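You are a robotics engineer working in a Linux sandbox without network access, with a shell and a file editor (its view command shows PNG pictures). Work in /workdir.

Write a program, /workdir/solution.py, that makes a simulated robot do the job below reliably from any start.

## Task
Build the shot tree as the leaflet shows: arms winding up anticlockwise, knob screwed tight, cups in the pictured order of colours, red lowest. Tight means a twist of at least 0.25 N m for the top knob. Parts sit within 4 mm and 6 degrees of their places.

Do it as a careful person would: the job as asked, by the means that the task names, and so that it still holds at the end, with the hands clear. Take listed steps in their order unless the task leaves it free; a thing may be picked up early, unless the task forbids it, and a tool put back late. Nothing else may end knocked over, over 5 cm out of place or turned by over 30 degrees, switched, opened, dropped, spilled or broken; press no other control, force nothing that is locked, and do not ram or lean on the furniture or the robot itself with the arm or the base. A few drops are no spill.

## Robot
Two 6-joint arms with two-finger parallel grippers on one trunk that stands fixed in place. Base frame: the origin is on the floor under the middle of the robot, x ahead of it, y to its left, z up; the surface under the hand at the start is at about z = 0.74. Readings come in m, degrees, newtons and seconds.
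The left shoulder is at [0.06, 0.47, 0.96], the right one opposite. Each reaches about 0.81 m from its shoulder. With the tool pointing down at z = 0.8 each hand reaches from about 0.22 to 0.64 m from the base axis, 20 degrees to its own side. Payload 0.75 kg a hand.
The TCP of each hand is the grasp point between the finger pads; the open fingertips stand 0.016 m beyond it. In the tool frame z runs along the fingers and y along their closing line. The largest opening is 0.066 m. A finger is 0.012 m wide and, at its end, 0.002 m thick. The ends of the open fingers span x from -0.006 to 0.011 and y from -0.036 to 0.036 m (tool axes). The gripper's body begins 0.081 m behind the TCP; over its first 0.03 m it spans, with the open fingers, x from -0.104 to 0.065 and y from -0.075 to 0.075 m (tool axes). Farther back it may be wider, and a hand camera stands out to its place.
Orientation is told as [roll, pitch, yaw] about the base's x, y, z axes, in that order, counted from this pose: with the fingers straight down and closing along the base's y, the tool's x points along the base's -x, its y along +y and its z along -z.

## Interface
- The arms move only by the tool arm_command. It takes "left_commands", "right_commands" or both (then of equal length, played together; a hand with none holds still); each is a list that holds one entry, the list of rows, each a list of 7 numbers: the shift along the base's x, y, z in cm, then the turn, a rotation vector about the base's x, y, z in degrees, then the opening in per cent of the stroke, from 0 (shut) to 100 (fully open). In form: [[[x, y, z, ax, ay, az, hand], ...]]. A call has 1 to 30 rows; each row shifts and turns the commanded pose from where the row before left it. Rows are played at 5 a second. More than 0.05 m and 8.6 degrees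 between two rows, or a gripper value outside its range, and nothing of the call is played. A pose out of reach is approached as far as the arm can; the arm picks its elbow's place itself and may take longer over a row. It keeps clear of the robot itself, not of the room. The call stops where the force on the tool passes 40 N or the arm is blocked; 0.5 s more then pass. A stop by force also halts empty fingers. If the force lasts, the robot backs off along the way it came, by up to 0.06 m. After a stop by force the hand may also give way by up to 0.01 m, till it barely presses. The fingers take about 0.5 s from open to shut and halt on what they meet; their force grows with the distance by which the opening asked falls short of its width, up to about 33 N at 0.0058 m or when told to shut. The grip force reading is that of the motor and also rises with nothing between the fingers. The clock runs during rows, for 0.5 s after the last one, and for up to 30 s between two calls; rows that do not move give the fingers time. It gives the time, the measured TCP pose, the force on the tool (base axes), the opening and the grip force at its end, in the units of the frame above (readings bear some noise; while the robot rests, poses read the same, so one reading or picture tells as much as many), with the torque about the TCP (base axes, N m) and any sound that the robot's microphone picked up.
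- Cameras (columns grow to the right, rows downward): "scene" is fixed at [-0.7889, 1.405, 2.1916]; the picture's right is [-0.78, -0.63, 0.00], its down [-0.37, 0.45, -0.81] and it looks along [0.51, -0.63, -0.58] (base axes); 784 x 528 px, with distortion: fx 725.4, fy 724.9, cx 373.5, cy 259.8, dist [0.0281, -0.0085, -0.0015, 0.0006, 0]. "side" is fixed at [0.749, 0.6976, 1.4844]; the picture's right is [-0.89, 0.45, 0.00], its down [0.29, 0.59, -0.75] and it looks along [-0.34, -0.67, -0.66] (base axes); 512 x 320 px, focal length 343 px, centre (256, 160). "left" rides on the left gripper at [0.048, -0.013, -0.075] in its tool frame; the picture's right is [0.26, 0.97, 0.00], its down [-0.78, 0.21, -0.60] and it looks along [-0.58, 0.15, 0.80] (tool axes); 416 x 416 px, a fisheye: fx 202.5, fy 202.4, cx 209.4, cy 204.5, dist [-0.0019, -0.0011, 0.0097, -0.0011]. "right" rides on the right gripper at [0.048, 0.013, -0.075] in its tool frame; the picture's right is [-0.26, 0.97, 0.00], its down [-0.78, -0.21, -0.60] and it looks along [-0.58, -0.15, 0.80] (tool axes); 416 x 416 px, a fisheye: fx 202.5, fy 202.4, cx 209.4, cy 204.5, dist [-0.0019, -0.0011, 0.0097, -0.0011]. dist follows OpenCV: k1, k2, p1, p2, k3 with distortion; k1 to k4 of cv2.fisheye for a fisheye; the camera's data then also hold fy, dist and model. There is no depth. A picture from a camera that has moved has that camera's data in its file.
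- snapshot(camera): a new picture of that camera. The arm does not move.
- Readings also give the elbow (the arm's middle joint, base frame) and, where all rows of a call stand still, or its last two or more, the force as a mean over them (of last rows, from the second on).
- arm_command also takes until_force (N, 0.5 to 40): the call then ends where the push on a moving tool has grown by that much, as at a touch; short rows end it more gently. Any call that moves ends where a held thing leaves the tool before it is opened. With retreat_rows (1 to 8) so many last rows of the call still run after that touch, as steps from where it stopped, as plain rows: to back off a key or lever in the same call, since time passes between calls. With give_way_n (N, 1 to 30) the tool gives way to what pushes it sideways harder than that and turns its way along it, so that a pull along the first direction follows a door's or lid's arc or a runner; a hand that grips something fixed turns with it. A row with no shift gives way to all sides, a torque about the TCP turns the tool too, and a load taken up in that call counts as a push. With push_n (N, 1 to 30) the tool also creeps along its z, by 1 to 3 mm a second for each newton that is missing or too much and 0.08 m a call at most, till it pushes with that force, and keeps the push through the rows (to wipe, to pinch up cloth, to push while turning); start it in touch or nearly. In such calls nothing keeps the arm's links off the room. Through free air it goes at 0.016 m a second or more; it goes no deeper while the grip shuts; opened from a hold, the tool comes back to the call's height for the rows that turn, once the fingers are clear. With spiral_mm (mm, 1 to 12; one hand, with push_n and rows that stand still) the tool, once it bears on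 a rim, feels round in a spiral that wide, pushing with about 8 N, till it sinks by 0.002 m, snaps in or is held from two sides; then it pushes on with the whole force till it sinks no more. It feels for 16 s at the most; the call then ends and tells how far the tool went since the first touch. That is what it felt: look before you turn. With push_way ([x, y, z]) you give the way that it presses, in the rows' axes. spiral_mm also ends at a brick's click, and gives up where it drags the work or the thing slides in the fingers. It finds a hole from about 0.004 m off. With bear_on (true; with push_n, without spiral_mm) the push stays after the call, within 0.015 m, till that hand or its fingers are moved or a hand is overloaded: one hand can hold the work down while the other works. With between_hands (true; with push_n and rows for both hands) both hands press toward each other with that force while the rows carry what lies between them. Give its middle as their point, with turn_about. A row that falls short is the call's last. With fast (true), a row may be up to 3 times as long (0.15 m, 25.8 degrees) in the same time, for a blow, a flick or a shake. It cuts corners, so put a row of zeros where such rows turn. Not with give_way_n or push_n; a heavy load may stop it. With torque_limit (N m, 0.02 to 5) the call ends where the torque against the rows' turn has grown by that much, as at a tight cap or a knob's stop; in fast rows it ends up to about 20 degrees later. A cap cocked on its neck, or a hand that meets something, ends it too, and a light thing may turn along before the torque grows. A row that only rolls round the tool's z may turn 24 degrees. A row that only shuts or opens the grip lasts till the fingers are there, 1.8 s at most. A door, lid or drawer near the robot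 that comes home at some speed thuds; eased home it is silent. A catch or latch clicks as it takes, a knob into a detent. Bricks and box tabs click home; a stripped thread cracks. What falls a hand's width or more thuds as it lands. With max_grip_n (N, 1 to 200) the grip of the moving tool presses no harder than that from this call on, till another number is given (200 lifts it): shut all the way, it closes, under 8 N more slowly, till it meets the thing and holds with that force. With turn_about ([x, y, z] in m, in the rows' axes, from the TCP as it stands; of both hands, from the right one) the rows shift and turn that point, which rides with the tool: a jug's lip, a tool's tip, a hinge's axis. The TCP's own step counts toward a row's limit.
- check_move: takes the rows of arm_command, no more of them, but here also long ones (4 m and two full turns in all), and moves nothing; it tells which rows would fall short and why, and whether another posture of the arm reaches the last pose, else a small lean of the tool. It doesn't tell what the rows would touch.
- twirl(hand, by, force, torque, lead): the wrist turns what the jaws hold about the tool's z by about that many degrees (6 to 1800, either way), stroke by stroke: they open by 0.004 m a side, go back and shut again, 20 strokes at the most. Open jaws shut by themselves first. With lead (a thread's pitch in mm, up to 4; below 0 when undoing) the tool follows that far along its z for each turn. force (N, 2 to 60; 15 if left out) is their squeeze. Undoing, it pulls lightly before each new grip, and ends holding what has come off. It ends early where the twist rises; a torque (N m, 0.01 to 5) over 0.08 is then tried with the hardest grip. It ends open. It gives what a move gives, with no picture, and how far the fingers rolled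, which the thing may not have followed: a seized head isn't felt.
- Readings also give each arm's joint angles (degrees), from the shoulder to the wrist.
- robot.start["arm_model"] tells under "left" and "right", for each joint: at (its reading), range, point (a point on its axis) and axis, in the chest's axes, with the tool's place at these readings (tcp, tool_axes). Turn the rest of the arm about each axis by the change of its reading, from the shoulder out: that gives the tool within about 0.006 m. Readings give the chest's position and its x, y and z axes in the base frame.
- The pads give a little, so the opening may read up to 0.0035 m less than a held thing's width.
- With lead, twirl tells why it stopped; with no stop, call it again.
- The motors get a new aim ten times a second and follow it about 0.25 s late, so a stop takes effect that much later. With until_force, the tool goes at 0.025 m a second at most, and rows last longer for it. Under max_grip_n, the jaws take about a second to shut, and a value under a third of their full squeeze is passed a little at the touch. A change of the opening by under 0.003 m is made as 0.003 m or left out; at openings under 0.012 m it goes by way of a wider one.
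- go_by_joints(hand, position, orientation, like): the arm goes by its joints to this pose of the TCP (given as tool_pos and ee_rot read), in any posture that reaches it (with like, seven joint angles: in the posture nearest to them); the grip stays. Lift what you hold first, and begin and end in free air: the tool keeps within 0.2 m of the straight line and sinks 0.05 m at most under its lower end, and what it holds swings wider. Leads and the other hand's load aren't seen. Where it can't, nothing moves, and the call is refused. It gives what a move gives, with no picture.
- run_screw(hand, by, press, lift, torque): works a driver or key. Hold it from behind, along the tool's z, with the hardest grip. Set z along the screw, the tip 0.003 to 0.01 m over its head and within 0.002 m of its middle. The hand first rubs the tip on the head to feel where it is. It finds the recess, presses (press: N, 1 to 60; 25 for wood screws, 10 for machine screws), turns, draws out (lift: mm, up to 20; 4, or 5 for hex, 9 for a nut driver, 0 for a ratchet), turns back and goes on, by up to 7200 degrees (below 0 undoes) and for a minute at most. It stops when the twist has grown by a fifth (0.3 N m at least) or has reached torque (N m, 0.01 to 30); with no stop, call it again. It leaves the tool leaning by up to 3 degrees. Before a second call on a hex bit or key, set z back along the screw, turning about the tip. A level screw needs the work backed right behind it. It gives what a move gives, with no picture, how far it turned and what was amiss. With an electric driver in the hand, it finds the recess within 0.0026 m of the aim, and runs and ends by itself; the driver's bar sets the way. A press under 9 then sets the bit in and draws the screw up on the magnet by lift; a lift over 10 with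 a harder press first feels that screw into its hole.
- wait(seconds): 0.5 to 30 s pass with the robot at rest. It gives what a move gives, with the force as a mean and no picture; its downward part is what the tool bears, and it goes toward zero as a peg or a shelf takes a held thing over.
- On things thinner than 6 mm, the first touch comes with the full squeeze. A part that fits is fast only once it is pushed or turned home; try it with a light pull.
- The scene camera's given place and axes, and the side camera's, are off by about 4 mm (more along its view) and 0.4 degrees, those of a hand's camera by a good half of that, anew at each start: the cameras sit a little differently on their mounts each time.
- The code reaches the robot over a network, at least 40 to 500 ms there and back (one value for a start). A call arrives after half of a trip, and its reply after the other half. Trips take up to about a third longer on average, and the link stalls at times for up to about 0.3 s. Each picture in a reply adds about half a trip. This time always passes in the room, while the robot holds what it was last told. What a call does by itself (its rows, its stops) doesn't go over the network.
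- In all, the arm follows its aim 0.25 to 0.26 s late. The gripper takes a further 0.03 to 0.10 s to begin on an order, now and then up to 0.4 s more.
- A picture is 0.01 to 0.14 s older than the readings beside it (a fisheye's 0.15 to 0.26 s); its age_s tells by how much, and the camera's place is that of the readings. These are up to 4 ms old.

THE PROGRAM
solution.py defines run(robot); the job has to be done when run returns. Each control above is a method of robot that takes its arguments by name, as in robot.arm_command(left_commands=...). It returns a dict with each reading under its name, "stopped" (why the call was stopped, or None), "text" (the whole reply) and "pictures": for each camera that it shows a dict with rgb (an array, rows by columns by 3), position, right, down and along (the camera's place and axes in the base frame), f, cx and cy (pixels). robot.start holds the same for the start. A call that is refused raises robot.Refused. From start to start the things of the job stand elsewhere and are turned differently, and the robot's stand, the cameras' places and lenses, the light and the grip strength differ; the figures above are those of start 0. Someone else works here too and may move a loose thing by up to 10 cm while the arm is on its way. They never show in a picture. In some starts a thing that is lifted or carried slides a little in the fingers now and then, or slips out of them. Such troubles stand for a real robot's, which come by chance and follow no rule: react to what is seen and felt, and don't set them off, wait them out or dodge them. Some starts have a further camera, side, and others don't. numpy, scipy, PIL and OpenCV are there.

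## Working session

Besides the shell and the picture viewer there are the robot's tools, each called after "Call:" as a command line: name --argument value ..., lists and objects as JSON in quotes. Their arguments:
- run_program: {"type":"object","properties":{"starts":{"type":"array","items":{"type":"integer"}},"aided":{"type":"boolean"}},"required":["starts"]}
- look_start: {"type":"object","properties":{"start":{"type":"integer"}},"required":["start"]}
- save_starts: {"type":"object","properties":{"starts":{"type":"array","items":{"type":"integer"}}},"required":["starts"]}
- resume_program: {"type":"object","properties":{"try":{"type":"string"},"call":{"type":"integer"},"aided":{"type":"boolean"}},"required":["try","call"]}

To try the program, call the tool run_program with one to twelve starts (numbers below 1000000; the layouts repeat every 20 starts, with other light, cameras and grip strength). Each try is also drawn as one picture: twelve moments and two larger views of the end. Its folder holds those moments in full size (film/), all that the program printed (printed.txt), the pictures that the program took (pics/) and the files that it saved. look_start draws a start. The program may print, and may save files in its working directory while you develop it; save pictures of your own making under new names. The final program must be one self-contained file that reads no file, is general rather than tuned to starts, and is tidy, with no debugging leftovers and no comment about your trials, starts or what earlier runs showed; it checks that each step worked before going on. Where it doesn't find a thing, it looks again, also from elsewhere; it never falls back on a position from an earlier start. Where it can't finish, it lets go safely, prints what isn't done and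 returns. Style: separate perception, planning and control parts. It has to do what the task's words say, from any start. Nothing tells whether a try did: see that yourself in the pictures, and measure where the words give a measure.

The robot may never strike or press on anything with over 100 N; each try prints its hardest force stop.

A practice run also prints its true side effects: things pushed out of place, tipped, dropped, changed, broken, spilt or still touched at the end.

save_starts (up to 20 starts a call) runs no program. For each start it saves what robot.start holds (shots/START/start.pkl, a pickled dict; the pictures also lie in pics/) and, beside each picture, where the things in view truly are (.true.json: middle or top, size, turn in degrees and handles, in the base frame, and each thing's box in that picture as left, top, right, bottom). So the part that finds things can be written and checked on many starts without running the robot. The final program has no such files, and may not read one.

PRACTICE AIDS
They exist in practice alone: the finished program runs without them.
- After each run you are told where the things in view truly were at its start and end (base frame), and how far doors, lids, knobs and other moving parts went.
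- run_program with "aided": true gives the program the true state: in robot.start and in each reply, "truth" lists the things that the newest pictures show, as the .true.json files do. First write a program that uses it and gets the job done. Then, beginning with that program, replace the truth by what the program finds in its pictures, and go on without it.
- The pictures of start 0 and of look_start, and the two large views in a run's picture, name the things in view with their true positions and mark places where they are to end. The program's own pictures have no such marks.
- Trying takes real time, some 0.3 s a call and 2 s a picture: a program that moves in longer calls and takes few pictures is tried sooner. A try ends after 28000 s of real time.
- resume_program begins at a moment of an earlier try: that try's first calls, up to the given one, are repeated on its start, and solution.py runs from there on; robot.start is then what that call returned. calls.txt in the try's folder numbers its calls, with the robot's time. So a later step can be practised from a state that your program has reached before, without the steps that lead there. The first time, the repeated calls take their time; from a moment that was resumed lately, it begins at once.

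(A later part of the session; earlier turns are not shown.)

Call:
run_program --starts '[1002,1010,1013,1017]'

```text
start 1002: the program ran to its end; ended at 284 s after 132 calls; force stops 0; side effects: none; picture: runs/038_start1002/film.png
truly, at the start (base frame, m): tree arm middle [0.324, 0.214, 0.75], turned 90.0 degrees; red shot cup middle [0.546, -0.304, 0.768], turned -178.0 degrees; tree arm middle [0.284, -0.173, 0.75], turned -92.0 degrees; orange shot cup middle [0.378, 0.448, 0.768], turned -2.0 degrees; tree arm middle [0.404, 0.248, 0.75], turned 86.0 degrees; yellow shot cup middle [0.477, -0.422, 0.768], turned 109.0 degrees; tree arm middle [0.424, -0.21, 0.75], turned -56.0 degrees; green shot cup middle [0.33, 0.379, 0.768], turned -73.0 degrees; tree arm middle [0.502, 0.181, 0.75], turned 91.0 degrees; teal shot cup middle [0.634, -0.236, 0.768], turned -47.0 degrees; tree arm middle [0.639, 0.039, 0.75], turned -164.0 degrees; blue shot cup middle [0.495, 0.457, 0.768], turned -133.0 degrees; tree arm middle [0.749, 0.326, 0.75], turned -23.0 degrees; purple shot cup middle [0.374, -0.448, 0.768], turned 105.0 degrees; tree arm middle [0.674, 0.178, 0.75], turned 29.0 degrees; pink shot cup middle [0.576, 0.288, 0.768], turned -122.0 degrees
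truly, at the end (base frame, m): tree arm middle [0.324, 0.214, 0.75], turned 90.0 degrees; red shot cup middle [0.546, -0.304, 0.768], turned -178.0 degrees; tree arm middle [0.284, -0.173, 0.75], turned -92.0 degrees; orange shot cup middle [0.378, 0.448, 0.768], turned -2.0 degrees; tree arm middle [0.404, 0.248, 0.75], turned 86.0 degrees; yellow shot cup middle [0.477, -0.422, 0.768], turned 109.0 degrees; tree arm middle [0.424, -0.21, 0.75], turned -56.0 degrees; green shot cup middle [0.33, 0.379, 0.768], turned -73.0 degrees; tree arm middle [0.502, 0.181, 0.75], turned 91.0 degrees; teal shot cup middle [0.634, -0.236, 0.768], turned -47.0 degrees; tree arm middle [0.485, 0.343, 0.75], turned -76.0 degrees; blue shot cup middle [0.495, 0.457, 0.768], turned -133.0 degrees; tree arm middle [0.305, 0.03, 0.75], turned -91.0 degrees; purple shot cup middle [0.374, -0.448, 0.768], turned 105.0 degrees; tree arm middle [0.674, 0.178, 0.75], turned 29.0 degrees; pink shot cup middle [0.576, 0.288, 0.768], turned -122.0 degrees
The shot tree is built.
calls 133 real 348 cpu 28

start 1010: the program ran to its end; ended at 346 s after 147 calls; force stops 0; side effects: none; picture: runs/038_start1010/film.png
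truly, at the start (base frame, m): tree arm middle [0.301, 0.193, 0.75], turned 77.0 degrees; red shot cup middle [0.547, -0.14, 0.768], turned 1.0 degrees; tree arm middle [0.288, -0.229, 0.75], turned -101.0 degrees; orange shot cup middle [0.383, 0.357, 0.768], turned 122.0 degrees; tree arm middle [0.394, 0.207, 0.75], turned 87.0 degrees; yellow shot cup middle [0.52, -0.447, 0.768], turned 77.0 degrees; tree arm middle [0.42, -0.187, 0.75], turned -87.0 degrees; green shot cup middle [0.483, 0.4, 0.768], turned 178.0 degrees; tree arm middle [0.524, 0.216, 0.75], turned -178.0 degrees; teal shot cup middle [0.502, -0.231, 0.768], turned -31.0 degrees; tree arm middle [0.545, -0.322, 0.75], turned 11.0 degrees; blue shot cup middle [0.568, 0.423, 0.768], turned -3.0 degrees; tree arm middle [0.625, 0.114, 0.75], turned 177.0 degrees; purple shot cup middle [0.384, -0.332, 0.768], turned -176.0 degrees; tree arm middle [0.633, -0.012, 0.75], turned 63.0 degrees; pink shot cup middle [0.616, 0.335, 0.768], turned 141.0 degrees
truly, at the end (base frame, m): tree arm middle [0.301, 0.193, 0.75], turned 77.0 degrees; red shot cup middle [0.547, -0.14, 0.768], turned 1.0 degrees; tree arm middle [0.288, -0.229, 0.75], turned -101.0 degrees; orange shot cup middle [0.383, 0.357, 0.768], turned 122.0 degrees; tree arm middle [0.394, 0.207, 0.75], turned 87.0 degrees; yellow shot cup middle [0.52, -0.447, 0.768], turned 77.0 degrees; tree arm middle [0.42, -0.187, 0.75], turned -87.0 degrees; green shot cup middle [0.483, 0.4, 0.768], turned 178.0 degrees; tree arm middle [0.524, 0.216, 0.75], turned -178.0 degrees; teal shot cup middle [0.502, -0.231, 0.768], turned -31.0 degrees; tree arm middle [0.545, -0.322, 0.75], turned 11.0 degrees; blue shot cup middle [0.568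, 0.423, 0.768], turned -3.0 degrees; tree arm middle [0.287, 0.344, 0.75], turned -91.0 degrees; purple shot cup middle [0.384, -0.332, 0.768], turned -176.0 degrees; tree arm middle [0.314, -0.388, 0.75], turned 119.0 degrees; pink shot cup middle [0.616, 0.335, 0.768], turned 141.0 degrees
The shot tree is built.
calls 148 real 418 cpu 27

start 1013: the program ran to its end; ended at 218 s after 87 calls; force stops 0; side effects: none; picture: runs/038_start1013/film.png
truly, at the start (base frame, m): tree arm middle [0.332, 0.288, 0.75], turned 23.0 degrees; red shot cup middle [0.429, -0.375, 0.768], turned 9.0 degrees; tree arm middle [0.307, -0.153, 0.75], turned 66.0 degrees; orange shot cup middle [0.308, 0.407, 0.768], turned -117.0 degrees; tree arm middle [0.318, 0.035, 0.75], turned -78.0 degrees; yellow shot cup middle [0.56, -0.429, 0.768], turned 56.0 degrees; tree arm middle [0.417, -0.217, 0.75], turned -91.0 degrees; green shot cup middle [0.468, 0.37, 0.768], turned -164.0 degrees; tree arm middle [0.489, 0.219, 0.75], turned 91.0 degrees; teal shot cup middle [0.429, -0.499, 0.768], turned -28.0 degrees; tree arm middle [0.532, -0.248, 0.75], turned -114.0 degrees; blue shot cup middle [0.545, 0.406, 0.768], turned 86.0 degrees; tree arm middle [0.609, 0.268, 0.75], turned -44.0 degrees; purple shot cup middle [0.34, -0.33, 0.768], turned 157.0 degrees; tree arm middle [0.648, -0.031, 0.75], turned 50.0 degrees; pink shot cup middle [0.655, 0.14, 0.768], turned 44.0 degrees
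truly, at the end (base frame, m): tree arm middle [0.332, 0.288, 0.75], turned 23.0 degrees; red shot cup middle [0.429, -0.375, 0.768], turned 9.0 degrees; tree arm middle [0.307, -0.153, 0.75], turned 66.0 degrees; orange shot cup middle [0.308, 0.407, 0.768], turned -117.0 degrees; tree arm middle [0.318, 0.035, 0.75], turned -78.0 degrees; yellow shot cup middle [0.56, -0.429, 0.768], turned 56.0 degrees; tree arm middle [0.417, -0.217, 0.75], turned -91.0 degrees; green shot cup middle [0.468, 0.37, 0.768], turned -164.0 degrees; tree arm middle [0.489, 0.219, 0.75], turned 91.0 degrees; teal shot cup middle [0.429, -0.499, 0.768], turned -28.0 degrees; tree arm middle [0.532, -0.248, 0.75], turned -114.0 degrees; blue shot cup middle [0.545, 0.406, 0.768], turned 86.0 degrees; tree arm middle [0.609, 0.268, 0.75], turned -44.0 degrees; purple shot cup middle [0.34, -0.33, 0.768], turned 157.0 degrees; tree arm middle [0.645, 0.028, 0.75], turned 77.0 degrees; pink shot cup middle [0.655, 0.14, 0.768], turned 44.0 degrees
Setback: cannot get the fingers round the arm
The shot tree is built.
calls 88 real 240 cpu 21

start 1017: the program ran to its end; ended at 306 s after 154 calls; force stops 0; side effects: none; picture: runs/038_start1017/film.png
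truly, at the start (base frame, m): tree arm middle [0.305, 0.285, 0.75], turned -85.0 degrees; red shot cup middle [0.539, -0.325, 0.768], turned 71.0 degrees; tree arm middle [0.292, -0.219, 0.75], turned -84.0 degrees; orange shot cup middle [0.393, 0.364, 0.768], turned -179.0 degrees; tree arm middle [0.659, 0.075, 0.75], turned 20.0 degrees; yellow shot cup middle [0.287, -0.343, 0.768], turned 159.0 degrees; tree arm middle [0.421, -0.254, 0.75], turned -63.0 degrees; green shot cup middle [0.529, 0.42, 0.768], turned 132.0 degrees; tree arm middle [0.668, 0.251, 0.75], turned 91.0 degrees; teal shot cup middle [0.561, -0.413, 0.768], turned 106.0 degrees; tree arm middle [0.313, -0.033, 0.75], turned 60.0 degrees; blue shot cup middle [0.407, 0.163, 0.768], turned 104.0 degrees; tree arm middle [0.508, 0.222, 0.75], turned 112.0 degrees; purple shot cup middle [0.411, -0.388, 0.768], turned -138.0 degrees; tree arm middle [0.63, -0.162, 0.75], turned -101.0 degrees; pink shot cup middle [0.645, 0.398, 0.768], turned -107.0 degrees
truly, at the end (base frame, m): tree arm middle [0.305, 0.285, 0.75], turned -85.0 degrees; red shot cup middle [0.539, -0.325, 0.768], turned 71.0 degrees; tree arm middle [0.292, -0.219, 0.75], turned -84.0 degrees; orange shot cup middle [0.393, 0.364, 0.768], turned -179.0 degrees; tree arm middle [0.589, 0.243, 0.75], turned 105.0 degrees; yellow shot cup middle [0.287, -0.343, 0.768], turned 159.0 degrees; tree arm middle [0.421, -0.254, 0.75], turned -63.0 degrees; green shot cup middle [0.529, 0.42, 0.768], turned 132.0 degrees; tree arm middle [0.668, 0.251, 0.75], turned 91.0 degrees; teal shot cup middle [0.561, -0.413, 0.768], turned 106.0 degrees; tree arm middle [0.313, -0.033, 0.75], turned 60.0 degrees; blue shot cup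 middle [0.407, 0.163, 0.768], turned 104.0 degrees; tree arm middle [0.508, 0.222, 0.75], turned 112.0 degrees; purple shot cup middle [0.411, -0.388, 0.768], turned -138.0 degrees; tree arm middle [0.343, -0.35, 0.75], turned 60.0 degrees; pink shot cup middle [0.645, 0.398, 0.768], turned -107.0 degrees
The shot tree is built.
calls 155 real 377 cpu 26
```

```bash
cd /workdir; grep -h "FAR\|clear away\|TROUBLE" runs/038_*/out.txt | cut -c1-170; sed -n '/FAR/,$p' runs/038_start1013/out.txt | grep -v "^   look" | cut -c1-190 | sed -n 1,48p
```

```text
FAR arm (np.float64(1.8662130423957826), np.float64(0.762032986162164), array([-34.32,  64.08,  50.29,  -3.42,  25.74,   5.44]))
c57 clear away arm False 2.4424 0.0
FAR knob (np.float64(6.245001077510255), np.float64(0.7363357265400923), array([ -26.81,   69.09,   44.26,  -10.23,   21.01, -166.37]))
c94 clear away knob False inf None
FAR arm (np.float64(4.0206835667499154), np.float64(0.7012886758633942), array([-41.34,  66.88,  41.11,   1.24,  38.9 ,  -1.78]))
c115 clear away arm False 8.2416 0.0
FAR arm (np.float64(1.2718819085510047), np.float64(0.7020799784391147), array([ 40.36,  69.3 ,  36.02, -13.54,  43.79,  24.19]))
c62 clear away arm False 1.8635 0.0
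FAR knob (np.float64(5.38543868815277), np.float64(0.7318966282745738), array([-37.49,  69.97,  43.41, -15.36,  15.96,  18.33]))
c95 clear away knob False 4.6834 0.0
FAR arm (np.float64(2.5907395170173784), np.float64(0.7274029345614111), array([-39.42,  68.76,  40.56,  -5.22,  29.35,   7.76]))
c129 clear away arm False 3.3639 0.0
FAR arm (np.float64(2.6218984552919364), np.float64(0.7306173290713008), array([ 39.32,  69.35,  42.6 , -14.22,  24.55,  19.91]))
c58 clear away arm False inf None
FAR knob None
c58 clear away knob False 0.4636 0.0
FAR arm None
c75 clear away arm False 0.5453 0.0
c85 TROUBLE cannot get the fingers round the arm
FAR arm (np.float64(3.0879477489447877), np.float64(0.7196943613268904), array([-35.22,  66.96,  46.  , -33.41,  27.39,  48.01]))
c57 clear away arm False 3.7786 0.0
FAR knob (np.float64(4.205179613363496), np.float64(0.7399175448749733), array([-33.22,  69.98,  43.53,  26.45,  18.25, -29.74]))
c97 clear away knob False 6.2029 0.0
FAR arm (np.float64(2.0830420577277566), np.float64(0.769417434337202), array([40.36, 67.12, 38.21, -5.54, 50.07, 11.71]))
c135 clear away arm False 3.1271 0.0
FAR arm (np.float64(2.6218984552919364), np.float64(0.7306173290713008), array([ 39.32,  69.35,  42.6 , -14.22,  24.55,  19.91]))
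c42 reach arm right tilt 46 below az -45 cost 3.0
   travel c43 l [ 0.   -0.11 -0.11  0.2   0.12  0.  ]
   travel c44 r [ 0.13 -0.14  0.16 -0.22  0.06  0.34]
   path c46 r at [615.74 -68.69  23.13] err [ 0.59 -0.48  0.93] [ 0.05 -0.12  0.06] F [ 3.4  3.4 -0.9] T [-0.04  0.04 -0.1 ] w 52.9
   align [0.68 0.42 0.15]
   grip 0.0353 0.036
   path c49 r at [613.21 -69.43  71.47] err [-2.55 -0.96 -6.15] [-0.21  0.55  0.01] F [ 5.6  6.2 -1.9] T [-0.14  0.08 -0.11] w 35.3
c49 put down arm right [ 0.64 -0.02  0.  ]
   travel c51 r [-0.14  0.18  0.44  0.43 -0.29 -0.45]
   path c53 r at [631.57 -22.69  31.41] err [-0.23  0.7   4.95] [ 0.19 -0.2   0.15] F [ 0.3  1.2 -0.8] T [-0.06  0.04 -0.03] w 35.3
   path c55 r at [633.2  -22.26  23.58] err [1.46 1.13 2.1 ] [ 0.05 -0.08  0.14] F [-1.4 -1.6 -1.5] T [ 0.03 -0.04  0.04] w 35.3
   path c57 r at [634.25 -21.69  78.45] err [1.57 0.66 1.34] [ 0.13 -0.29 -0.25] F [ 3.7  3.  -0.4] T [-0.1   0.11 -0.05] w 52.3
c58 ===== far
c58 clear away arm False inf None
c58 ===== far
c58 ===== far
FAR knob None
c58 ===== far
c58 clear away knob False 0.4636 0.0
c58 reach knob left tilt 15 below az 30 cost 0.0
   travel c59 r [-0.29  0.31 -0.74  0.17  0.33 -0.38]
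   travel c60 l [-0.01  0.1  -0.36  0.03  0.28  0.2 ]
   path c62 l at [339.75 205.51  21.36] err [-1.86  0.61 -0.28] [ 0.1   0.08 -0.09] F [-1.3  1.3  0.5] T [ 0.03  0.02 -0.01] w 52.9
   align [1.44 0.35 0.15]
   grip 0.0357 0.036
   path c65 l at [341.83 205.08  73.69] err [ 1.45 -0.4  -2.62] [ 0.28 -0.12  0.18] F [ 2.5 -3.1 -1.1] T [0.07 0.09 0.09] w 35.7
c65 put down knob left [0.35 0.14 0.  ]
   travel c68 l [ 0.12 -0.01 -0.15  0.29  0.27 -0.08]
   path c70 l at [347.75 139.86  25.01] err [-1.66  0.57  0.14] [ 0.21  0.28 -0.11] F [-1.2  0.5 -1.2] T [-0.05 -0.03  0.06] w 35.7
   path c72 l at [349.01 138.27  21.83] err [-0.32 -0.94  2.04] [-0.23  0.04 -0.2 ] F [-2.5  1.3  4.5] T [-0.04  0.12 -0.02] w 35.7
   path c74 l at [350.1  136.84  76.5 ] err [ 0.79 -1.43 -0.43] [ 0.03 -0.01 -0.16] F [ 3.3 -3.7 -0.8] T [0.01 0.1  0.01] w 52.5
c75 ===== far
c75 ===== far
FAR arm None
c75 ===== far
c75 clear away arm False 0.5453 0.0
c75 reach arm left tilt 15 below az 0 cost 0.0
   travel c76 l [-0.02 -0.03  0.14  0.38 -0.23 -0.28]
   path c78 l at [572.11 306.38  25.12] err [-1.97 -0.4   1.51] [ 0.02 -0.06 -0.25] F [-2.9  0.7 -0.4] T [ 0.06 -0.08 -0.05] w 52.5
   align [1.98 1.64 0.19]
   path c80 l at [572.88 308.3   24.86] err [-1.16  1.47  1.25] [0.09 0.13 0.12] F [-3.   1.4 -0.9] T [ 0.   -0.06  0.04] w 52.5
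   align [1.88 1.06 0.22]
   path c82 l at [575.61 306.29  25.  ] err [ 1.61 -0.55  1.38] [-0.13  0.22 -0.25] F [-4.7  0.5 -0.4] T [-0.06 -0.07  0.02] w 52.5
   align [1.69 1.39 0.33]
   path c84 l at [577.72 305.81  24.92] err [ 3.72 -1.06  1.3 ] [-0.25 -0.63  0.12] F [ 4.  -1.1 -0.1] T [-0.01  0.06 -0.02] w 52.5
   align [4.02 1.2  0.71]
c85 TROUBLE cannot get the fingers round the arm
```

```bash
cd /workdir; ls; wc -l src/*.py; diff -rq src old/src_038 && echo same
```

```text
__pycache__
a7.py
a8.py
an5.py
an6.py
build.py
dev2.py
dev_cups.py
dev_drop.py
dev_far.py
dev_fault.py
dev_main.py
devlog.py
e1.py
e2.py
e3.py
e4.py
e5.py
e6.py
ed1.py
ed2.py
ed3.py
ed4.py
ed5.py
ed6.py
ed7.py
f0.txt
f1.py
f1.txt
f2.py
f3.py
f4.py
f5.py
f6.py
fa.pkl
fake.py
fb.pkl
final.py
geom.pkl
harness.py
k1.py
k2.py
k3.py
k4.py
k5.py
k6.py
k7.py
k8.py
kin.py
lay.py
mont.py
moves.pkl
old
opt_survey.py
ov
ov.py
p1.py
p2.py
p3.py
p4.py
pics
plot.py
pnp.py
r1.py
r2.py
r3.py
r4.py
r5.py
r6.py
r7.py
replay.py
runs
shots
show.py
solution.py
src
st.py
start0
states
sub.py
synth.py
t2.py
t3.py
t4.py
v
vis.py
w1.py
w2.py
w3.py
w4.py
x1.py
x10.py
x11.py
x12.py
x13.py
x2.py
x3.py
x4.py
x5.py
x6.py
x7.py
x8.py
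x9.py
y1.py
y10.py
y11.py
y12.py
y2.py
y3.py
y4.py
y5.py
y5a.txt
y5b.txt
y6.py
y7.py
y8.py
y9.py
y9a.txt
y9b.txt
z.py
z1.py
z2.py
z3.py
z4.py
z5.py
z6.py
z7.py
z8.py
z9.py
   317 src/a_geometry.py
   715 src/b_perception.py
   424 src/c_planning.py
   101 src/d_control.py
   294 src/e_handling.py
   437 src/f_job.py
  2288 total
same
```

```bash
cd /workdir; cat src/a_geometry.py src/c_planning.py
```

```text
"""Builds the shot tree: eight arms up the post, the knob screwed tight, eight cups on the dishes.

Perception calibrates both robot arms against the things on the table and keeps a map of these things.
Planning picks grasps, places to hand things over and free paths on that map.
Control turns joint paths into rows for the robot. The job strings the steps together and checks each.
Lengths are in metres, angles in radians, poses 4 x 4 matrices; z = 0 is the table top.
"""
import itertools
from collections import Counter, namedtuple
from functools import partial

import cv2
import numpy as np
from scipy.optimize import least_squares
from scipy.sparse.csgraph import dijkstra
from scipy.spatial import ConvexHull
from scipy.spatial.transform import Rotation

MM = 1e-3
DEG = np.pi / 180
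TURN = 2 * np.pi
UP = np.array([0.0, 0.0, 1.0])
SIDES = {"right": -1, "left": 1}
COLOUR_ORDER = ["red", "orange", "yellow", "green", "teal", "blue", "purple", "pink"]


class Trouble(Exception):
    """A step did not work."""


# ======================================================================================================
# Geometry
# ======================================================================================================

def rot(axis, angle):
    """Rotation matrices about a coordinate axis (0, 1 or 2) for one angle or an array of them."""
    angle = np.asarray(angle, float)
    i, j = (axis + 1) % 3, (axis + 2) % 3
    R = np.zeros(angle.shape + (3, 3))
    R[..., axis, axis] = 1
    R[..., i, i] = R[..., j, j] = np.cos(angle)
    R[..., j, i] = np.sin(angle)
    R[..., i, j] = -np.sin(angle)
    return R


def pose(R=np.eye(3), p=(0, 0, 0)):
    R, p = np.asarray(R, float), np.asarray(p, float)
    T = np.zeros(np.broadcast_shapes(R.shape[:-2], p.shape[:-1]) + (4, 4))
    T[..., :3, :3], T[..., :3, 3], T[..., 3, 3] = R, p, 1
    return T


def flat_pose(x, y, yaw=0.0, z=0.0):
    return pose(rot(2, yaw), (x, y, z))


def raised(T, height):
    """The pose moved up by a height, or by each of an array of heights."""
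    return pose(p=np.multiply.outer(height, UP)) @ T


def invert(T):
    return np.linalg.inv(T)


def moved(T, points):
    return points @ np.swapaxes(T[..., :3, :3], -1, -2) + T[..., None, :3, 3]


def from_twist(x):
    return pose(cv2.Rodrigues(np.array(x[3:], float))[0], x[:3])


def to_twist(T):
    return np.r_[T[:3, 3], Rotation.from_matrix(T[:3, :3]).as_rotvec()]


def adjoint(T):
    """Carries a small twist from the frame T into the frame that T is given in."""
    A = np.zeros((6, 6))
    A[:3, :3] = A[3:, 3:] = T[:3, :3]
    A[:3, 3:] = np.cross(T[:3, 3], T[:3, :3].T).T
    return A


def unit(v):
    return v / (np.linalg.norm(v, axis=-1, keepdims=True) + 1e-12)


def wrap(angle, period=TURN):
    return (angle + period / 2) % period - period / 2


def yaw_of(T):
    return np.arctan2(T[1, 0], T[0, 0])


def tilt_of(T):
    return np.arccos(np.clip(T[..., 2, 2], -1, 1))


def between(A, B, shares):
    """Poses on the straight way from A to B."""
    turn = Rotation.from_matrix(B[:3, :3] @ A[:3, :3].T).as_rotvec()
    return pose(Rotation.from_rotvec(np.outer(shares, turn)).as_matrix() @ A[:3, :3],
                A[:3, 3] + np.outer(shares, B[:3, 3] - A[:3, 3]))


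def apart(A, B):
    """Distance and angle between two poses."""
    twist = to_twist(invert(A) @ B)
    return np.linalg.norm(twist[:3]), np.linalg.norm(twist[3:])


def eased(rows):
    """Shares of a way, one a row, that start and end slowly."""
    t = np.arange(1, rows + 1) / rows
    return t - np.sin(TURN * t) / (3 * np.pi)


def spread(shift, turn):
    """Covariance of a twist; shift in mm and turn in degrees, each one number or three."""
    return np.diag(np.r_[np.ones(3) * shift * MM, np.ones(3) * turn * DEG] ** 2)


# ======================================================================================================
# The robot's build
# ======================================================================================================

TABLE_HEIGHT = 0.74
SHOULDER = {side: np.array([0.06, 0.47 * sign, 0.96 - TABLE_HEIGHT]) for side, sign in SIDES.items()}
UPPER_ARM, ELBOW_KINK = np.hypot(0.3, 0.05955), np.arctan2(0.05955, 0.3)
FOREARM, WRIST_TO_TCP = 0.3, 0.1997
JOINT_MIN = np.array([-110, -95, 25, -150, 12, -171]) * DEG
JOINT_MAX = np.array([110, 70, 168, 150, 122, 171]) * DEG
FINGERS_DOWN = np.diag([-1.0, 1.0, -1.0])
FLANGE_TO_TOOL = rot(1, np.pi / 2)
TRUNK_EDGE = np.array([0.182, 0.135])  # x and z of the upper front edge that the robot keeps its hands off
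STROKE = 0.066
PINCH = np.array([0.004, 0.0, 0.012])  # where the fingertips touch a thing, in the tool frame


def forward(side, q):
    """Elbow, wrist and tool pose for joint angles q[..., 6]."""
    swing = rot(2, q[..., 0])
    elbow = SHOULDER[side] + UPPER_ARM * (swing @ rot(1, q[..., 1] + ELBOW_KINK))[..., 2]
    forearm = swing @ rot(1, q[..., 1] + q[..., 2] - np.pi / 2)
    wrist = elbow + FOREARM * forearm[..., 0]
    flange = forearm @ rot(0, q[..., 3]) @ rot(1, q[..., 4]) @ rot(0, q[..., 5])
    return elbow, wrist, pose(flange @ FLANGE_TO_TOOL, wrist + WRIST_TO_TCP * flange[..., 0])


def inverse(side, T):
    """Joint angles for tool poses T[..., 4, 4]; a pose out of reach gives a straight elbow."""
    wrist = T[..., :3, 3] - WRIST_TO_TCP * T[..., :3, 2] - SHOULDER[side]
    out, height = np.hypot(wrist[..., 0], wrist[..., 1]), wrist[..., 2]
    span = np.hypot(out, height)
    bend = np.arccos(np.clip((UPPER_ARM ** 2 + span ** 2 - FOREARM ** 2) / (2 * UPPER_ARM * span), -1, 1))
    lean = np.arctan2(out, height) - bend
    dip = np.arctan2(UPPER_ARM * np.cos(lean) - height, out - UPPER_ARM * np.sin(lean))
    swing = np.arctan2(wrist[..., 1], wrist[..., 0])
    M = np.swapaxes(rot(2, swing) @ rot(1, dip), -1, -2) @ T[..., :3, :3] @ FLANGE_TO_TOOL.T
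    return np.stack([swing, lean - ELBOW_KINK, dip + np.pi / 2 - lean + ELBOW_KINK,
                     np.arctan2(M[..., 1, 0], -M[..., 2, 0]), np.arccos(np.clip(M[..., 0, 0], -1, 1)),
                     np.arctan2(M[..., 0, 1], M[..., 0, 2])], -1)


def within_limits(q):
    return ((q >= JOINT_MIN) & (q <= JOINT_MAX)).all(-1)


def gravity_levers(side, q):
    """How strongly the arm's weight loads each joint, as lever lengths."""
    elbow, wrist, tool = forward(side, q)
    out = rot(2, q[..., 0])[..., 0]
    forearm = unit(wrist - elbow)
    hand = 0.05 * tool[..., :3, 2]
    at_elbow = wrist - elbow + hand
    at_shoulder = at_elbow + 1.5 * (elbow - SHOULDER[side])
    pitch_axis = unit(np.cross(forearm, hand))
    zero = np.zeros(q.shape[:-1])
    return np.stack([zero, (at_shoulder * out).sum(-1), (at_elbow * out).sum(-1),
                     -np.cross(forearm, hand)[..., 2], -np.cross(pitch_axis, hand)[..., 2], zero], -1)


def leaning(azimuth, tilt, camera_on_top):
    """Tool orientation whose fingers lean by tilt toward an azimuth and close along a level line."""
    return rot(2, azimuth) @ rot(1, -np.asarray(tilt)) @ FINGERS_DOWN @ rot(2, np.pi * np.asarray(camera_on_top))


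def pinching(point, R):
    """Tool pose with orientation R that has its fingertips at a point."""
    return pose(R, point - R @ PINCH)


def swung(angle):
    """A turn about the line between the fingertips, in the tool's frame."""
    return pinching(PINCH, rot(1, angle))


# Balls (x, y, z, radius; mm) that cover a finger, with y counted outward from its pad, and the rest of a hand.
FINGER_BALLS = MM * np.array([
    (4, 2, 11, 5), (3, 4, -1, 8), (2, 7, -16, 11), (-7, 10, -33, 11), (11, 10, -33, 11),
    (-11, 16, -54, 15), (15, 16, -54, 15), (0, 20, -72, 18)])
BODY_BALLS = MM * np.array(
    [(x, y, -97, 19) for x in (-12, 12) for y in (-60, -30, 0, 30, 60)]
    + [(0, y, -127, 28) for y in (-45, 0, 45)] + [(0, 0, -160, 38), (0, 0, -200, 40)]
    + [(-88, -8, -113, 26), (-88, 8, -113, 26), (-50, 0, -112, 20), (47, -12, -90, 19), (47, 12, -90, 19)])
# Convex pieces of a finger (mm) as the hand's own camera sees it.
FINGER_OUTLINE = [MM * np.array(piece) for piece in (
    [(x, y, 16) for x in (-2, 9.5) for y in (0, 2)] + [(x, y, -46) for x in (-21, 24) for y in (2.5, 24)],
    [(x, y, z) for x, z in ((-25, -46), (26, -44), (29, -55), (26, -72), (-25, -72)) for y in (5, 30)])]
RAIL_EDGE = MM * np.linspace((-30, -150, -63), (-30, 150, -63), 41)  # the hand's body hides all that is below it


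def hand_balls(opening):
    finger = FINGER_BALLS + (0, opening / 2, 0, 0)
    return np.vstack([finger, finger * (1, -1, 1, 1), BODY_BALLS])


# ======================================================================================================
# The parts' shapes
# ======================================================================================================

BASE_RADIUS, BASE_HEIGHT, FIRST_SEAT = 0.078, 0.012, 0.0335
POST_FLAT, POST_SHOULDER, POST_TOP, STUD_TOP = 0.012, 0.1945, 0.2005, 0.214
RING_FLAT, BORE_FLAT, RING_HEIGHT = 0.018, 0.01235, 0.021
ARM_LENGTH, DISH_RADIUS, DISH_HEIGHT, DISH_FLOOR = 0.098, 0.023, 0.014, 0.004
CUP_FOOT, CUP_RIM, CUP_HEIGHT = 0.017, 0.0225, 0.056
KNOB_RADIUS, KNURL_HEIGHT, KNOB_HEIGHT, THREAD_PITCH = 0.018, 0.013, 0.0365, 0.00125
FACET, CROWN = np.pi / 4, ARM_LENGTH + DISH_RADIUS

# layers: groups of convex pieces, later groups in front; hole: the two mouths of a bore;
# creases: sharp edges (both ends and both faces' normals);
# drums: upright cylinders (x, bottom, top, radius, bore) that fill the part.
Shape = namedtuple("Shape", "name layers hole creases drums centre")


def circle(radius, z, x=0.0, corners=32, phase=0.0):
    a = (np.arange(corners) + phase) * TURN / corners
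    return np.c_[x + radius * np.cos(a), radius * np.sin(a), np.full(corners, z)]


def octagon(flat, z):
    return circle(flat / np.cos(FACET / 2), z, corners=8, phase=0.5)


def lathe(*profile, x=0.0, corners=32):
    return np.vstack([circle(radius, z, x, corners) for radius, z in profile])


def creases_of(piece):
    hull = ConvexHull(piece)
    normals = hull.equations[:, :3]
    return np.array([(*piece[np.delete(hull.simplices[face], k)], normals[face], normals[other])
                     for face, others in enumerate(hull.neighbors) for k, other in enumerate(others)
                     if face < other and normals[face] @ normals[other] < 0.95])


RING = np.vstack([octagon(RING_FLAT, 0), octagon(RING_FLAT, RING_HEIGHT)])
BORE = (octagon(BORE_FLAT, 0), octagon(BORE_FLAT, RING_HEIGHT))
POST = np.vstack([octagon(POST_FLAT, FIRST_SEAT), octagon(POST_FLAT, POST_SHOULDER), octagon(0.009, POST_TOP)])
NO_CREASES = np.zeros((0, 4, 3))
ARM = Shape(
    "arm",
    [[RING, np.array(list(itertools.product((RING_FLAT, ARM_LENGTH - 0.022), (-0.005, 0.005), (0, 0.008)))),
      lathe((DISH_RADIUS, 0), (DISH_RADIUS, DISH_HEIGHT), x=ARM_LENGTH)]],
    BORE,
    np.array([c for c in creases_of(RING) if c[:2, 2].min() > 0]
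             + [(a, b, UP, unit(-(a + b) * (1, 1, 0))) for a, b in zip(BORE[1], np.roll(BORE[1], 1, 0))]),
    np.array([(0, 0, RING_HEIGHT, 0.019, 0.0128), (ARM_LENGTH, 0, DISH_HEIGHT, DISH_RADIUS, 0)]
             + [(x, 0, 0.008, 0.006, 0) for x in (0.025, 0.036, 0.047, 0.058, 0.069)]),
    np.array([0.05, 0, 0.008]))
CUP = Shape(
    "cup", [[lathe((CUP_FOOT, 0), (CUP_RIM, CUP_HEIGHT))]], (), NO_CREASES,
    np.array([(0, 0, 0.02, 0.019, 0), (0, 0.02, 0.04, 0.021, 0), (0, 0.04, CUP_HEIGHT, CUP_RIM, 0)]),
    np.array([0, 0, 0.03]))
KNOB = Shape(
    "knob",
    [[lathe((KNOB_RADIUS, 0), (KNOB_RADIUS, KNURL_HEIGHT)),
      lathe((0.0073, KNURL_HEIGHT), (0.0122, 0.0287), (0.00785, KNOB_HEIGHT))]], (), NO_CREASES,
    np.array([(0, 0, KNURL_HEIGHT, KNOB_RADIUS, 0), (0, KNURL_HEIGHT, KNOB_HEIGHT, 0.0122, 0)]),
    np.array([0, 0, 0.013]))
TREE = Shape(
    "tree",
    [[lathe((BASE_RADIUS, 0), (BASE_RADIUS, BASE_HEIGHT), corners=64)],
     [POST, lathe((0.004, POST_TOP), (0.004, STUD_TOP), corners=16)]], (),
    np.array([c for c in creases_of(POST) if c[:2, 2].max() > FIRST_SEAT]),
    np.array([(0, 0, BASE_HEIGHT, BASE_RADIUS, 0), (0, 0, FIRST_SEAT, 0.019, 0), (0, 0, POST_TOP, 0.0125, 0),
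              (0, 0, STUD_TOP, 0.004, 0)]),
    np.array([0, 0, 0.006]))
IN_DISH = flat_pose(ARM_LENGTH, 0, 0, DISH_FLOOR)


def seat(level):
    """Pose of the arm on that level (0 is the lowest) in the frame of the base."""
    return flat_pose(0, 0, level * FACET, FIRST_SEAT + level * RING_HEIGHT)


def resting(shape, R):
    """The poses in which a part with the orientations R touches the table."""
    return pose(R, np.multiply.outer(-(R[..., 2, :] @ np.vstack(shape.layers[0]).T).min(-1), UP))


def balls_of(shape):
    """Balls (x, y, z, radius) that roughly cover a part."""
    x, bottom, top, radius, _ = shape.drums.T
    half = np.minimum(radius, (top - bottom) / 2 + 0.002)
    balls = []
    for k in range(len(x)):
        inner = radius[k] - half[k]
        centres = circle(inner, (bottom[k] + top[k]) / 2, x[k], 6 if inner > 0.002 else 1)
        balls.append(np.c_[centres, np.full(len(centres), half[k])])
    return np.vstack(balls)




# ======================================================================================================
# Planning
# ======================================================================================================

LIFT, CUP_LIFT, KNOB_LIFT = 0.055, 0.035, 0.027  # straight ways up from the table, a dish and the stud
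CLOSE_MARGIN, TRAVEL_MARGIN = 0.003, 0.025
SIDE_ROOM = 0.635  # how far to either side the arms go, unless parts lie farther out
EASY = 3.5  # the highest cost of a move that is made without looking for a way round
PARK = np.array([0, -30, 110, 0, 90, 0]) * DEG
# Postures of the right arm that see the whole table from above and tell all joint offsets apart.
SURVEY = DEG * np.array([
    (11, 43, 36, 54, 102, 143), (2, 36, 52, 57, 116, 25), (-15, -18, 129, 60, 74, -3), (15, 7, 81, 12, 93, -145),
    (72, 40, 45, -48, 76, -162), (51, -13, 129, -92, 33, -117), (58, 32, 54, -36, 92, -65),
    (56, 36, 49, -54, 117, -27)])

Grasp = np.dtype([("tool", float, (4, 4)), ("width", float), ("cost", float)])  # tool in the part's frame
# Poses of which a part is to reach one, the straight way down to it, and the turns that it is given there.
Goal = namedtuple("Goal", "poses lift turns", defaults=(LIFT, (0,)))
Move = namedtuple("Move", "cost side grasp pose")
NO_MOVE = Move(np.inf, None, None, None)


def mirrored(side, q):
    """A posture of the right arm, for either arm."""
    return q * (1 if side == "right" else np.array([-1, 1, 1, -1, 1, -1]))


def grasps_at(point, width, azimuths, tilts, best_tilt, cost_below=None, cost_on_top=None):
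    """Grasps round a point, angles in degrees, with the camera below and on top if given a cost for it."""
    cameras = [(on_top, cost) for on_top, cost in enumerate((cost_below, cost_on_top)) if cost is not None]
    return np.array([(pinching(np.array(point), leaning(azimuth * DEG, tilt * DEG, on_top)), width,
                      cost + ((tilt - best_tilt) / 25) ** 2)
                     for azimuth in azimuths for tilt in tilts for on_top, cost in cameras], Grasp)
< truncated lines 353-487 >
...[:, :3])[..., ::2] - TRUNK_EDGE).max(2) - balls[:, 3]
        return np.minimum(gaps.min(1), trunk.min(1)), (z - radii).min(1)

    def clearance(self, q, opening, load=None):
        return np.minimum(*self.gaps(q, opening, load))

    def rate(self, tools, opening, lift=LIFT):
        """Costs of coming straight down to tool poses[n]; infinite where the hand cannot."""
        q = self.world.readings(self.side, raised(tools, np.linspace(0, lift, 4)[:, None]))
        good = within_limits(q).all(0) & (np.abs(np.diff(q, axis=0)).max((0, 2)) < 20 * DEG)
        gap = np.where(good, np.inf, 0)
        for level in q:
            left = np.flatnonzero(gap > CLOSE_MARGIN)
            for some in np.array_split(left, len(left) // 300 + 1):
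                to_things, to_table = self.gaps(level[some], opening)
                gap[some] = np.minimum.reduce([gap[some], to_things, np.where(to_table > 0.002, np.inf, 0)])
        costs = strain(q).max(0) + 3 * ramp(gap, 0.016, CLOSE_MARGIN) ** 2
        for T in self.shunned:
            near = np.linalg.norm(tools[:, :3, 3] - T[:3, 3], axis=1) < 0.09
            costs += 1.5 * near * ((tools[:, :3, :3] * T[:3, :3]).sum((1, 2)) > 1 + 2 * np.cos(20 * DEG))
        return np.where(gap > CLOSE_MARGIN, costs, np.inf)

    def rate_grasps(self, grasps, goal):
        """Costs [grasp, pose] of holding a part at each of a goal's poses."""
        costs = np.zeros((len(grasps), len(goal.poses)))
        for width, turn in itertools.product(np.unique(grasps["width"]), goal.turns):
            alike = grasps["width"] == width
            tools = (goal.poses @ flat_pose(0, 0, turn) @ grasps["tool"][alike, None]).reshape(-1, 4, 4)
            _, distinct, back = np.unique(tools.round(4).reshape(-1, 16) + 0.0, True, True, axis=0)
            rated = self.rate(tools[distinct], opening_for(width), goal.lift)
            costs[alike] = np.maximum(costs[alike], rated[back].reshape(-1, len(goal.poses)))
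        return costs

    def route(self, start, goal, opening, load=None):
        """Waypoints of a free way in joint space; a narrower one if there is no other."""
        for margin, count in ((TRAVEL_MARGIN, 120), (0.017, 400)):
            waypoints = self.search(start, goal, opening, load, margin, count)
            if waypoints is not None:
                return waypoints
        self.shunned.append(self.world.tool(self.side, goal))
        raise Trouble(f"no free way for the {self.side} arm")

    def search(self, start, goal, opening, load, margin, count):
        """Searches a roadmap of so many scattered postures, whose edges are checked only when wanted."""
        ends = np.array([start, goal])
        tools = self.world.tool(self.side, ends)
        over = self.world.readings(self.side, raised(tools, np.array([0.04, 0.09, 0.16, 0.25])[:, None]))
        back = self.world.readings(self.side, tools @ raised(np.eye(4), -np.array([0.06, 0.14])[:, None]))
        aside = self.world.readings(self.side, pose(p=circle(0.06, 0.01, corners=8)) @ tools[0])
        near = np.vstack([*over, *back, aside])
        random = np.random.default_rng(0)
        scattered = start + random.uniform(0, 1, (count, 1)) * (goal - start)
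        scattered += random.normal((0, -15, 0, 0, 0, 0), (10, 15, 15, 15, 15, 15), (count, 6)) * DEG
        nodes = np.vstack([near, scattered, mirrored(self.side, np.vstack([SURVEY, PARK]))])
        nodes = nodes[within_limits(nodes)]
        end_gaps = np.minimum(self.clearance(ends, opening, load), margin) - 0.002

        def free(q):
            to_ends = np.linalg.norm(self.world.tool(self.side, q)[:, None, :3, 3] - tools[:, :3, 3], axis=2)
            return self.clearance(q, opening, load) > np.minimum((end_gaps + 0.15 * to_ends).min(1), margin)

        nodes = np.vstack([ends, nodes[free(nodes)]])
        steps = np.abs(nodes[:, None] - nodes) * (1, 1, 0.8, 0.5, 0.5, 0.35)
        lengths, checked = np.linalg.norm(steps, axis=2) + 0.15, set()
        for _ in range(3 * count):
            distances, previous = dijkstra(lengths, indices=1, return_predecessors=True)
            if np.isinf(distances[0]):
                break
            path = [0]
            while path[-1] != 1:
                path.append(previous[path[-1]])
            for i, j in sorted(set(zip(path, path[1:])) - checked):
                if not free(np.linspace(nodes[i], nodes[j], int(steps[i, j].sum() / (1.2 * DEG)) + 3)).all():
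                    lengths[i, j] = lengths[j, i] = np.inf
                    break
                checked.add((i, j))
            else:
                return nodes[path[1:]]
        return None


class Planner:
    """Chooses hands, grasps, places to put things down and places to look from."""

    def __init__(self, world):
        self.world, self.extent = world, Extent()
        self.shunned = {side: [] for side in SIDES}  # tool poses at which something went wrong

    def room(self, side, without=(), extra=()):
        return Room(self, side, Drums([*self.world.placed(without), *extra]))

    def finished_tree(self):
        """The shapes and poses that the tree will be made of."""
        T = self.world.bodies[0].local
        return [(TREE, T)] + [(shape, T @ seat(level) @ offset)
                              for level in range(8) for shape, offset in ((ARM, np.eye(4)), (CUP, IN_DISH))]

    def access(self, body, without=(), extra=()):
        """The easiest way to take hold of a part, were some others gone and some extra shapes there."""
        T, best = self.world.pose(body), NO_MOVE
        grasps = grasps_for(body.shape, T) if body.awry() else GRASPS[body.shape.name]
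        for side in SIDES:
            costs = grasps["cost"] + self.room(side, [body, *without], extra).rate_grasps(grasps, Goal(T[None]))[:, 0]
            if costs.min(initial=np.inf) < best.cost:
                best = Move(costs.min(), side, grasps[costs.argmin()], T)
        return best

    def shut_in(self, body):
        """Whether the finished tree would leave the hands no easy way to a part."""
        return self.access(body, self.world.bodies, self.finished_tree()).cost > EASY

    def blockers(self, body):
        """The loose parts that keep the hands from a part."""
        loose = [other for other in self.world.loose() if other is not body]
        cost, side, grasp, T = self.access(body, loose)
        if side is None or self.access(body).cost < cost + EASY:
            return []
        return [other for other in loose if Room(self, side, Drums([(other.shape, other.local)])).rate_grasps(
            grasp[None], Goal(T[None]))[0, 0] > cost + 0.5]

    def holds(self, body, side, grasps, goal=None):
        """The grasps that work at a goal, or where the part is, with that cost added, and the best pose of each."""
        goal = goal or Goal(self.world.pose(body)[None])
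        costs = self.room(side, [body]).rate_grasps(grasps, goal)
        good = np.isfinite(costs.min(1))
        usable = grasps[good]
        usable["cost"] += costs.min(1)[good]
        return usable, goal.poses[costs.argmin(1)[good]]

    def direct(self, body, grasps, goal, fetch=True):
        """The best way for one hand to hold a part at a goal, and to fetch it from where it is."""
        best = NO_MOVE
        for side in SIDES:
            usable, poses = self.holds(body, side, self.holds(body, side, grasps)[0] if fetch else grasps, goal)
            if len(usable) and usable["cost"].min() < best.cost:
                k = usable["cost"].argmin()
                best = Move(usable["cost"][k], side, usable[k], poses[k])
        return best

    def stroke(self, knob):
        """The best arc for a hand to turn the knob through at a time, and the hold for it."""
        T = self.world.pose(knob)
        holds = {arc: self.direct(knob, SCREWING_GRASPS, Goal(T[None], KNOB_LIFT, clockwise(arc)), False)
                 for arc in np.array([40, 60, 80, 100]) * DEG}
        return min(holds.items(), key=lambda item: item[1].cost + 250 * DEG / item[0])

    def free_spots(self, body, rest, fall=0.0):
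        """Poses on the table, grouped by place, at which a part stands clear of all else and of the tree's reach."""
        balls, drums = balls_of(body.shape), self.world.drums([body])
        tree = self.world.bodies[0]
        post, crown = tree.local[:2, 3], CROWN + (0.1 if tree.lost else 0.012)
        centred = flat_pose(*-moved(rest, body.shape.centre[None])[0, :2]) @ rest
        footprint = moved(centred, balls[:, :3])
        radii = balls[:, 3] + fall * footprint[:, 2] * np.sin(tilt_of(rest))  # a tipped part needs room to fall
        footprint[:, 2] = 0.01
        for x, y in itertools.product(np.arange(0.28, 0.6, 0.035), np.arange(-0.49, 0.5, 0.035)):
            turns = all_round(flat_pose(x, y))
            points = moved(turns, footprint)
            gaps = np.minimum.reduce([drums.distance(points, 0.12) - 0.02, self.extent.inside(points),
                                      np.linalg.norm(points[..., :2] - post, axis=2) - crown])
            good = (gaps - radii).min(1) > 0
            if good.any():
                yield turns[good] @ centred

    def relay(self, body, grasps, goal):
        """The best first leg of taking a part to a goal by way of a stop on the table, or else of two stops."""
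        all_grasps = GRASPS[body.shape.name]
        first = {side: self.holds(body, side, all_grasps)[0] for side in SIDES}
        second = {side: self.holds(body, side, grasps, goal)[0] for side in SIDES}
        leg = self.stopover(body, first, second)
        if leg.side is None:
            leg = self.stopover(body, first, {side: all_grasps for side in SIDES if len(second[side])})
            leg = leg._replace(cost=leg.cost + EASY)
        return leg if leg.side else self.rescue(body)

    def stopover(self, body, first, second, rest=np.eye(4)):
        """The best move with one of the first grasps to a spot at which one of the second can take the part."""
        first, second = ({side: g[np.argsort(g["cost"])[:most]] for side, g in legs.items() if len(g)}
                         for legs, most in ((first, 30), (second, 100)))
        if not first or not second:
            return NO_MOVE
        rooms = {side: self.room(side, [body], self.finished_tree()) for side in SIDES}
        shoulders = np.array([SHOULDER[min(legs, key=lambda s: legs[s]["cost"][0])] for legs in (first, second)])
        spots = sorted(self.free_spots(body, rest), key=lambda poses: (np.linalg.norm(
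            moved(poses[0], body.shape.centre[None]) - shoulders, axis=1) ** 4).sum())
        best, workable = NO_MOVE, 0
        for poses in spots:
            onward = np.min([(rooms[side].rate_grasps(g, Goal(poses)) + g["cost"][:, None]).min(0)
                             for side, g in second.items()], 0)
            poses, onward = poses[np.isfinite(onward)], onward[np.isfinite(onward)]
            for side, g in first.items() if len(poses) else ():
                costs = rooms[side].rate_grasps(g, Goal(poses)) + g["cost"][:, None] + onward
                k, n = np.unravel_index(costs.argmin(), costs.shape)
                workable += np.isfinite(costs[k, n])
                if costs[k, n] < best.cost:
                    best = Move(costs[k, n], side, g[k], poses[n])
            if workable >= 8:
                break
        return best

    def way_down(self, body, side, grasp, rest):
        """The move to the nearest free spot at which a hand can easily leave a part in the pose rest."""
        here = self.world.pose(body)[:3, 3]
        for fall in (0.7, 0.35, 0.0):
            for poses in sorted(self.free_spots(body, rest, fall), key=lambda p: np.linalg.norm(p[0, :3, 3] - here)):
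                usable, best = self.holds(body, side, grasp[None], Goal(poses))
                if len(usable) and usable["cost"][0] < grasp["cost"] + 1:
                    return Move(usable["cost"][0], side, grasp, best[0])
        return NO_MOVE

    def rescue(self, body, first=None):
        """The best move, with any grasp or one of the first, that rights a part or lays it where that can be done."""
        shape = body.shape
        first = first or {side: self.holds(body, side, grasps_for(shape, self.world.pose(body)))[0] for side in SIDES}
        options = [(grasp["cost"] + cost, cost < NOT_RIGHTED, side, grasp, rest) for side in first
                   for grasp in first[side] for rest, cost in zip(*ways_to_rest(shape, grasp))]
        for cost, righted, side, grasp, rest in sorted(options, key=lambda option: option[0])[:6]:
            if righted:
                move = self.way_down(body, side, grasp, rest)
            else:
                onward = grasps_for(shape, rest)
                onward["cost"] += [ways_to_rest(shape, g)[1].min(initial=np.inf) for g in onward]
                move = self.stopover(body, {side: grasp[None]}, {other: onward for other in SIDES}, rest)
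            if move.side:
                return move._replace(cost=cost + EASY)
        return NO_MOVE

    def tree_turn(self, tree, cups):
        """Which facet of the post to give the lowest arm so that the cups are easiest to set."""
        def cost(T):
            placed, total = [(TREE, T)] + [(ARM, T @ seat(level)) for level in range(8)], 0
            for level, cup in enumerate(cups):
                goal = T @ seat(level) @ IN_DISH
                nearer = "left" if cup.local[1, 3] > 0 else "right"
                grasps = GRASPS["cup"][::2]
                costs = {side: Room(self, side, Drums(placed)).rate_grasps(grasps, Goal(goal[None]))[:, 0]
                         for side in SIDES}
                total += min((costs[side] + grasps["cost"]).min(initial=20) + (side != nearer) for side in SIDES)
                placed.append((CUP, goal))
            return total

        return min(np.arange(8) * FACET, key=lambda turn: cost(tree.local @ flat_pose(0, 0, turn)))

    def viewpoints(self, side, point, distance, steepness):
        """Free postures from which the camera sees a point about so, with their azimuths, the easiest first."""
        azimuth, tilt, steeper, farther = np.array(list(itertools.product(
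            np.array(ALL_ROUND) * DEG, np.array([0, 15, 30]) * DEG, np.array([0, -10, 10]) * DEG, (0, 0.15, 0.3)))).T
        R = leaning(azimuth, tilt + 45 * DEG - steepness - steeper, False)
        eyes = point - distance * (1 + farther[:, None]) * (rot(2, azimuth) @ rot(1, steepness + steeper))[..., 0]
        q = self.world.readings(side, pose(R, eyes - R @ self.world.mounts[side][:3, 3]))
        good = np.flatnonzero(within_limits(q))
        good = good[self.room(side).clearance(q[good], STROKE) > TRAVEL_MARGIN]
        hidden = self.world.drums().hide(eyes, point + 0.045 * UP, 0.008)
        good = good[np.argsort((strain(q) + 0.5 * tilt + 2 * np.abs(steeper) + 3 * farther + 1.5 * hidden)[good])]
        return q[good], azimuth[good]
```

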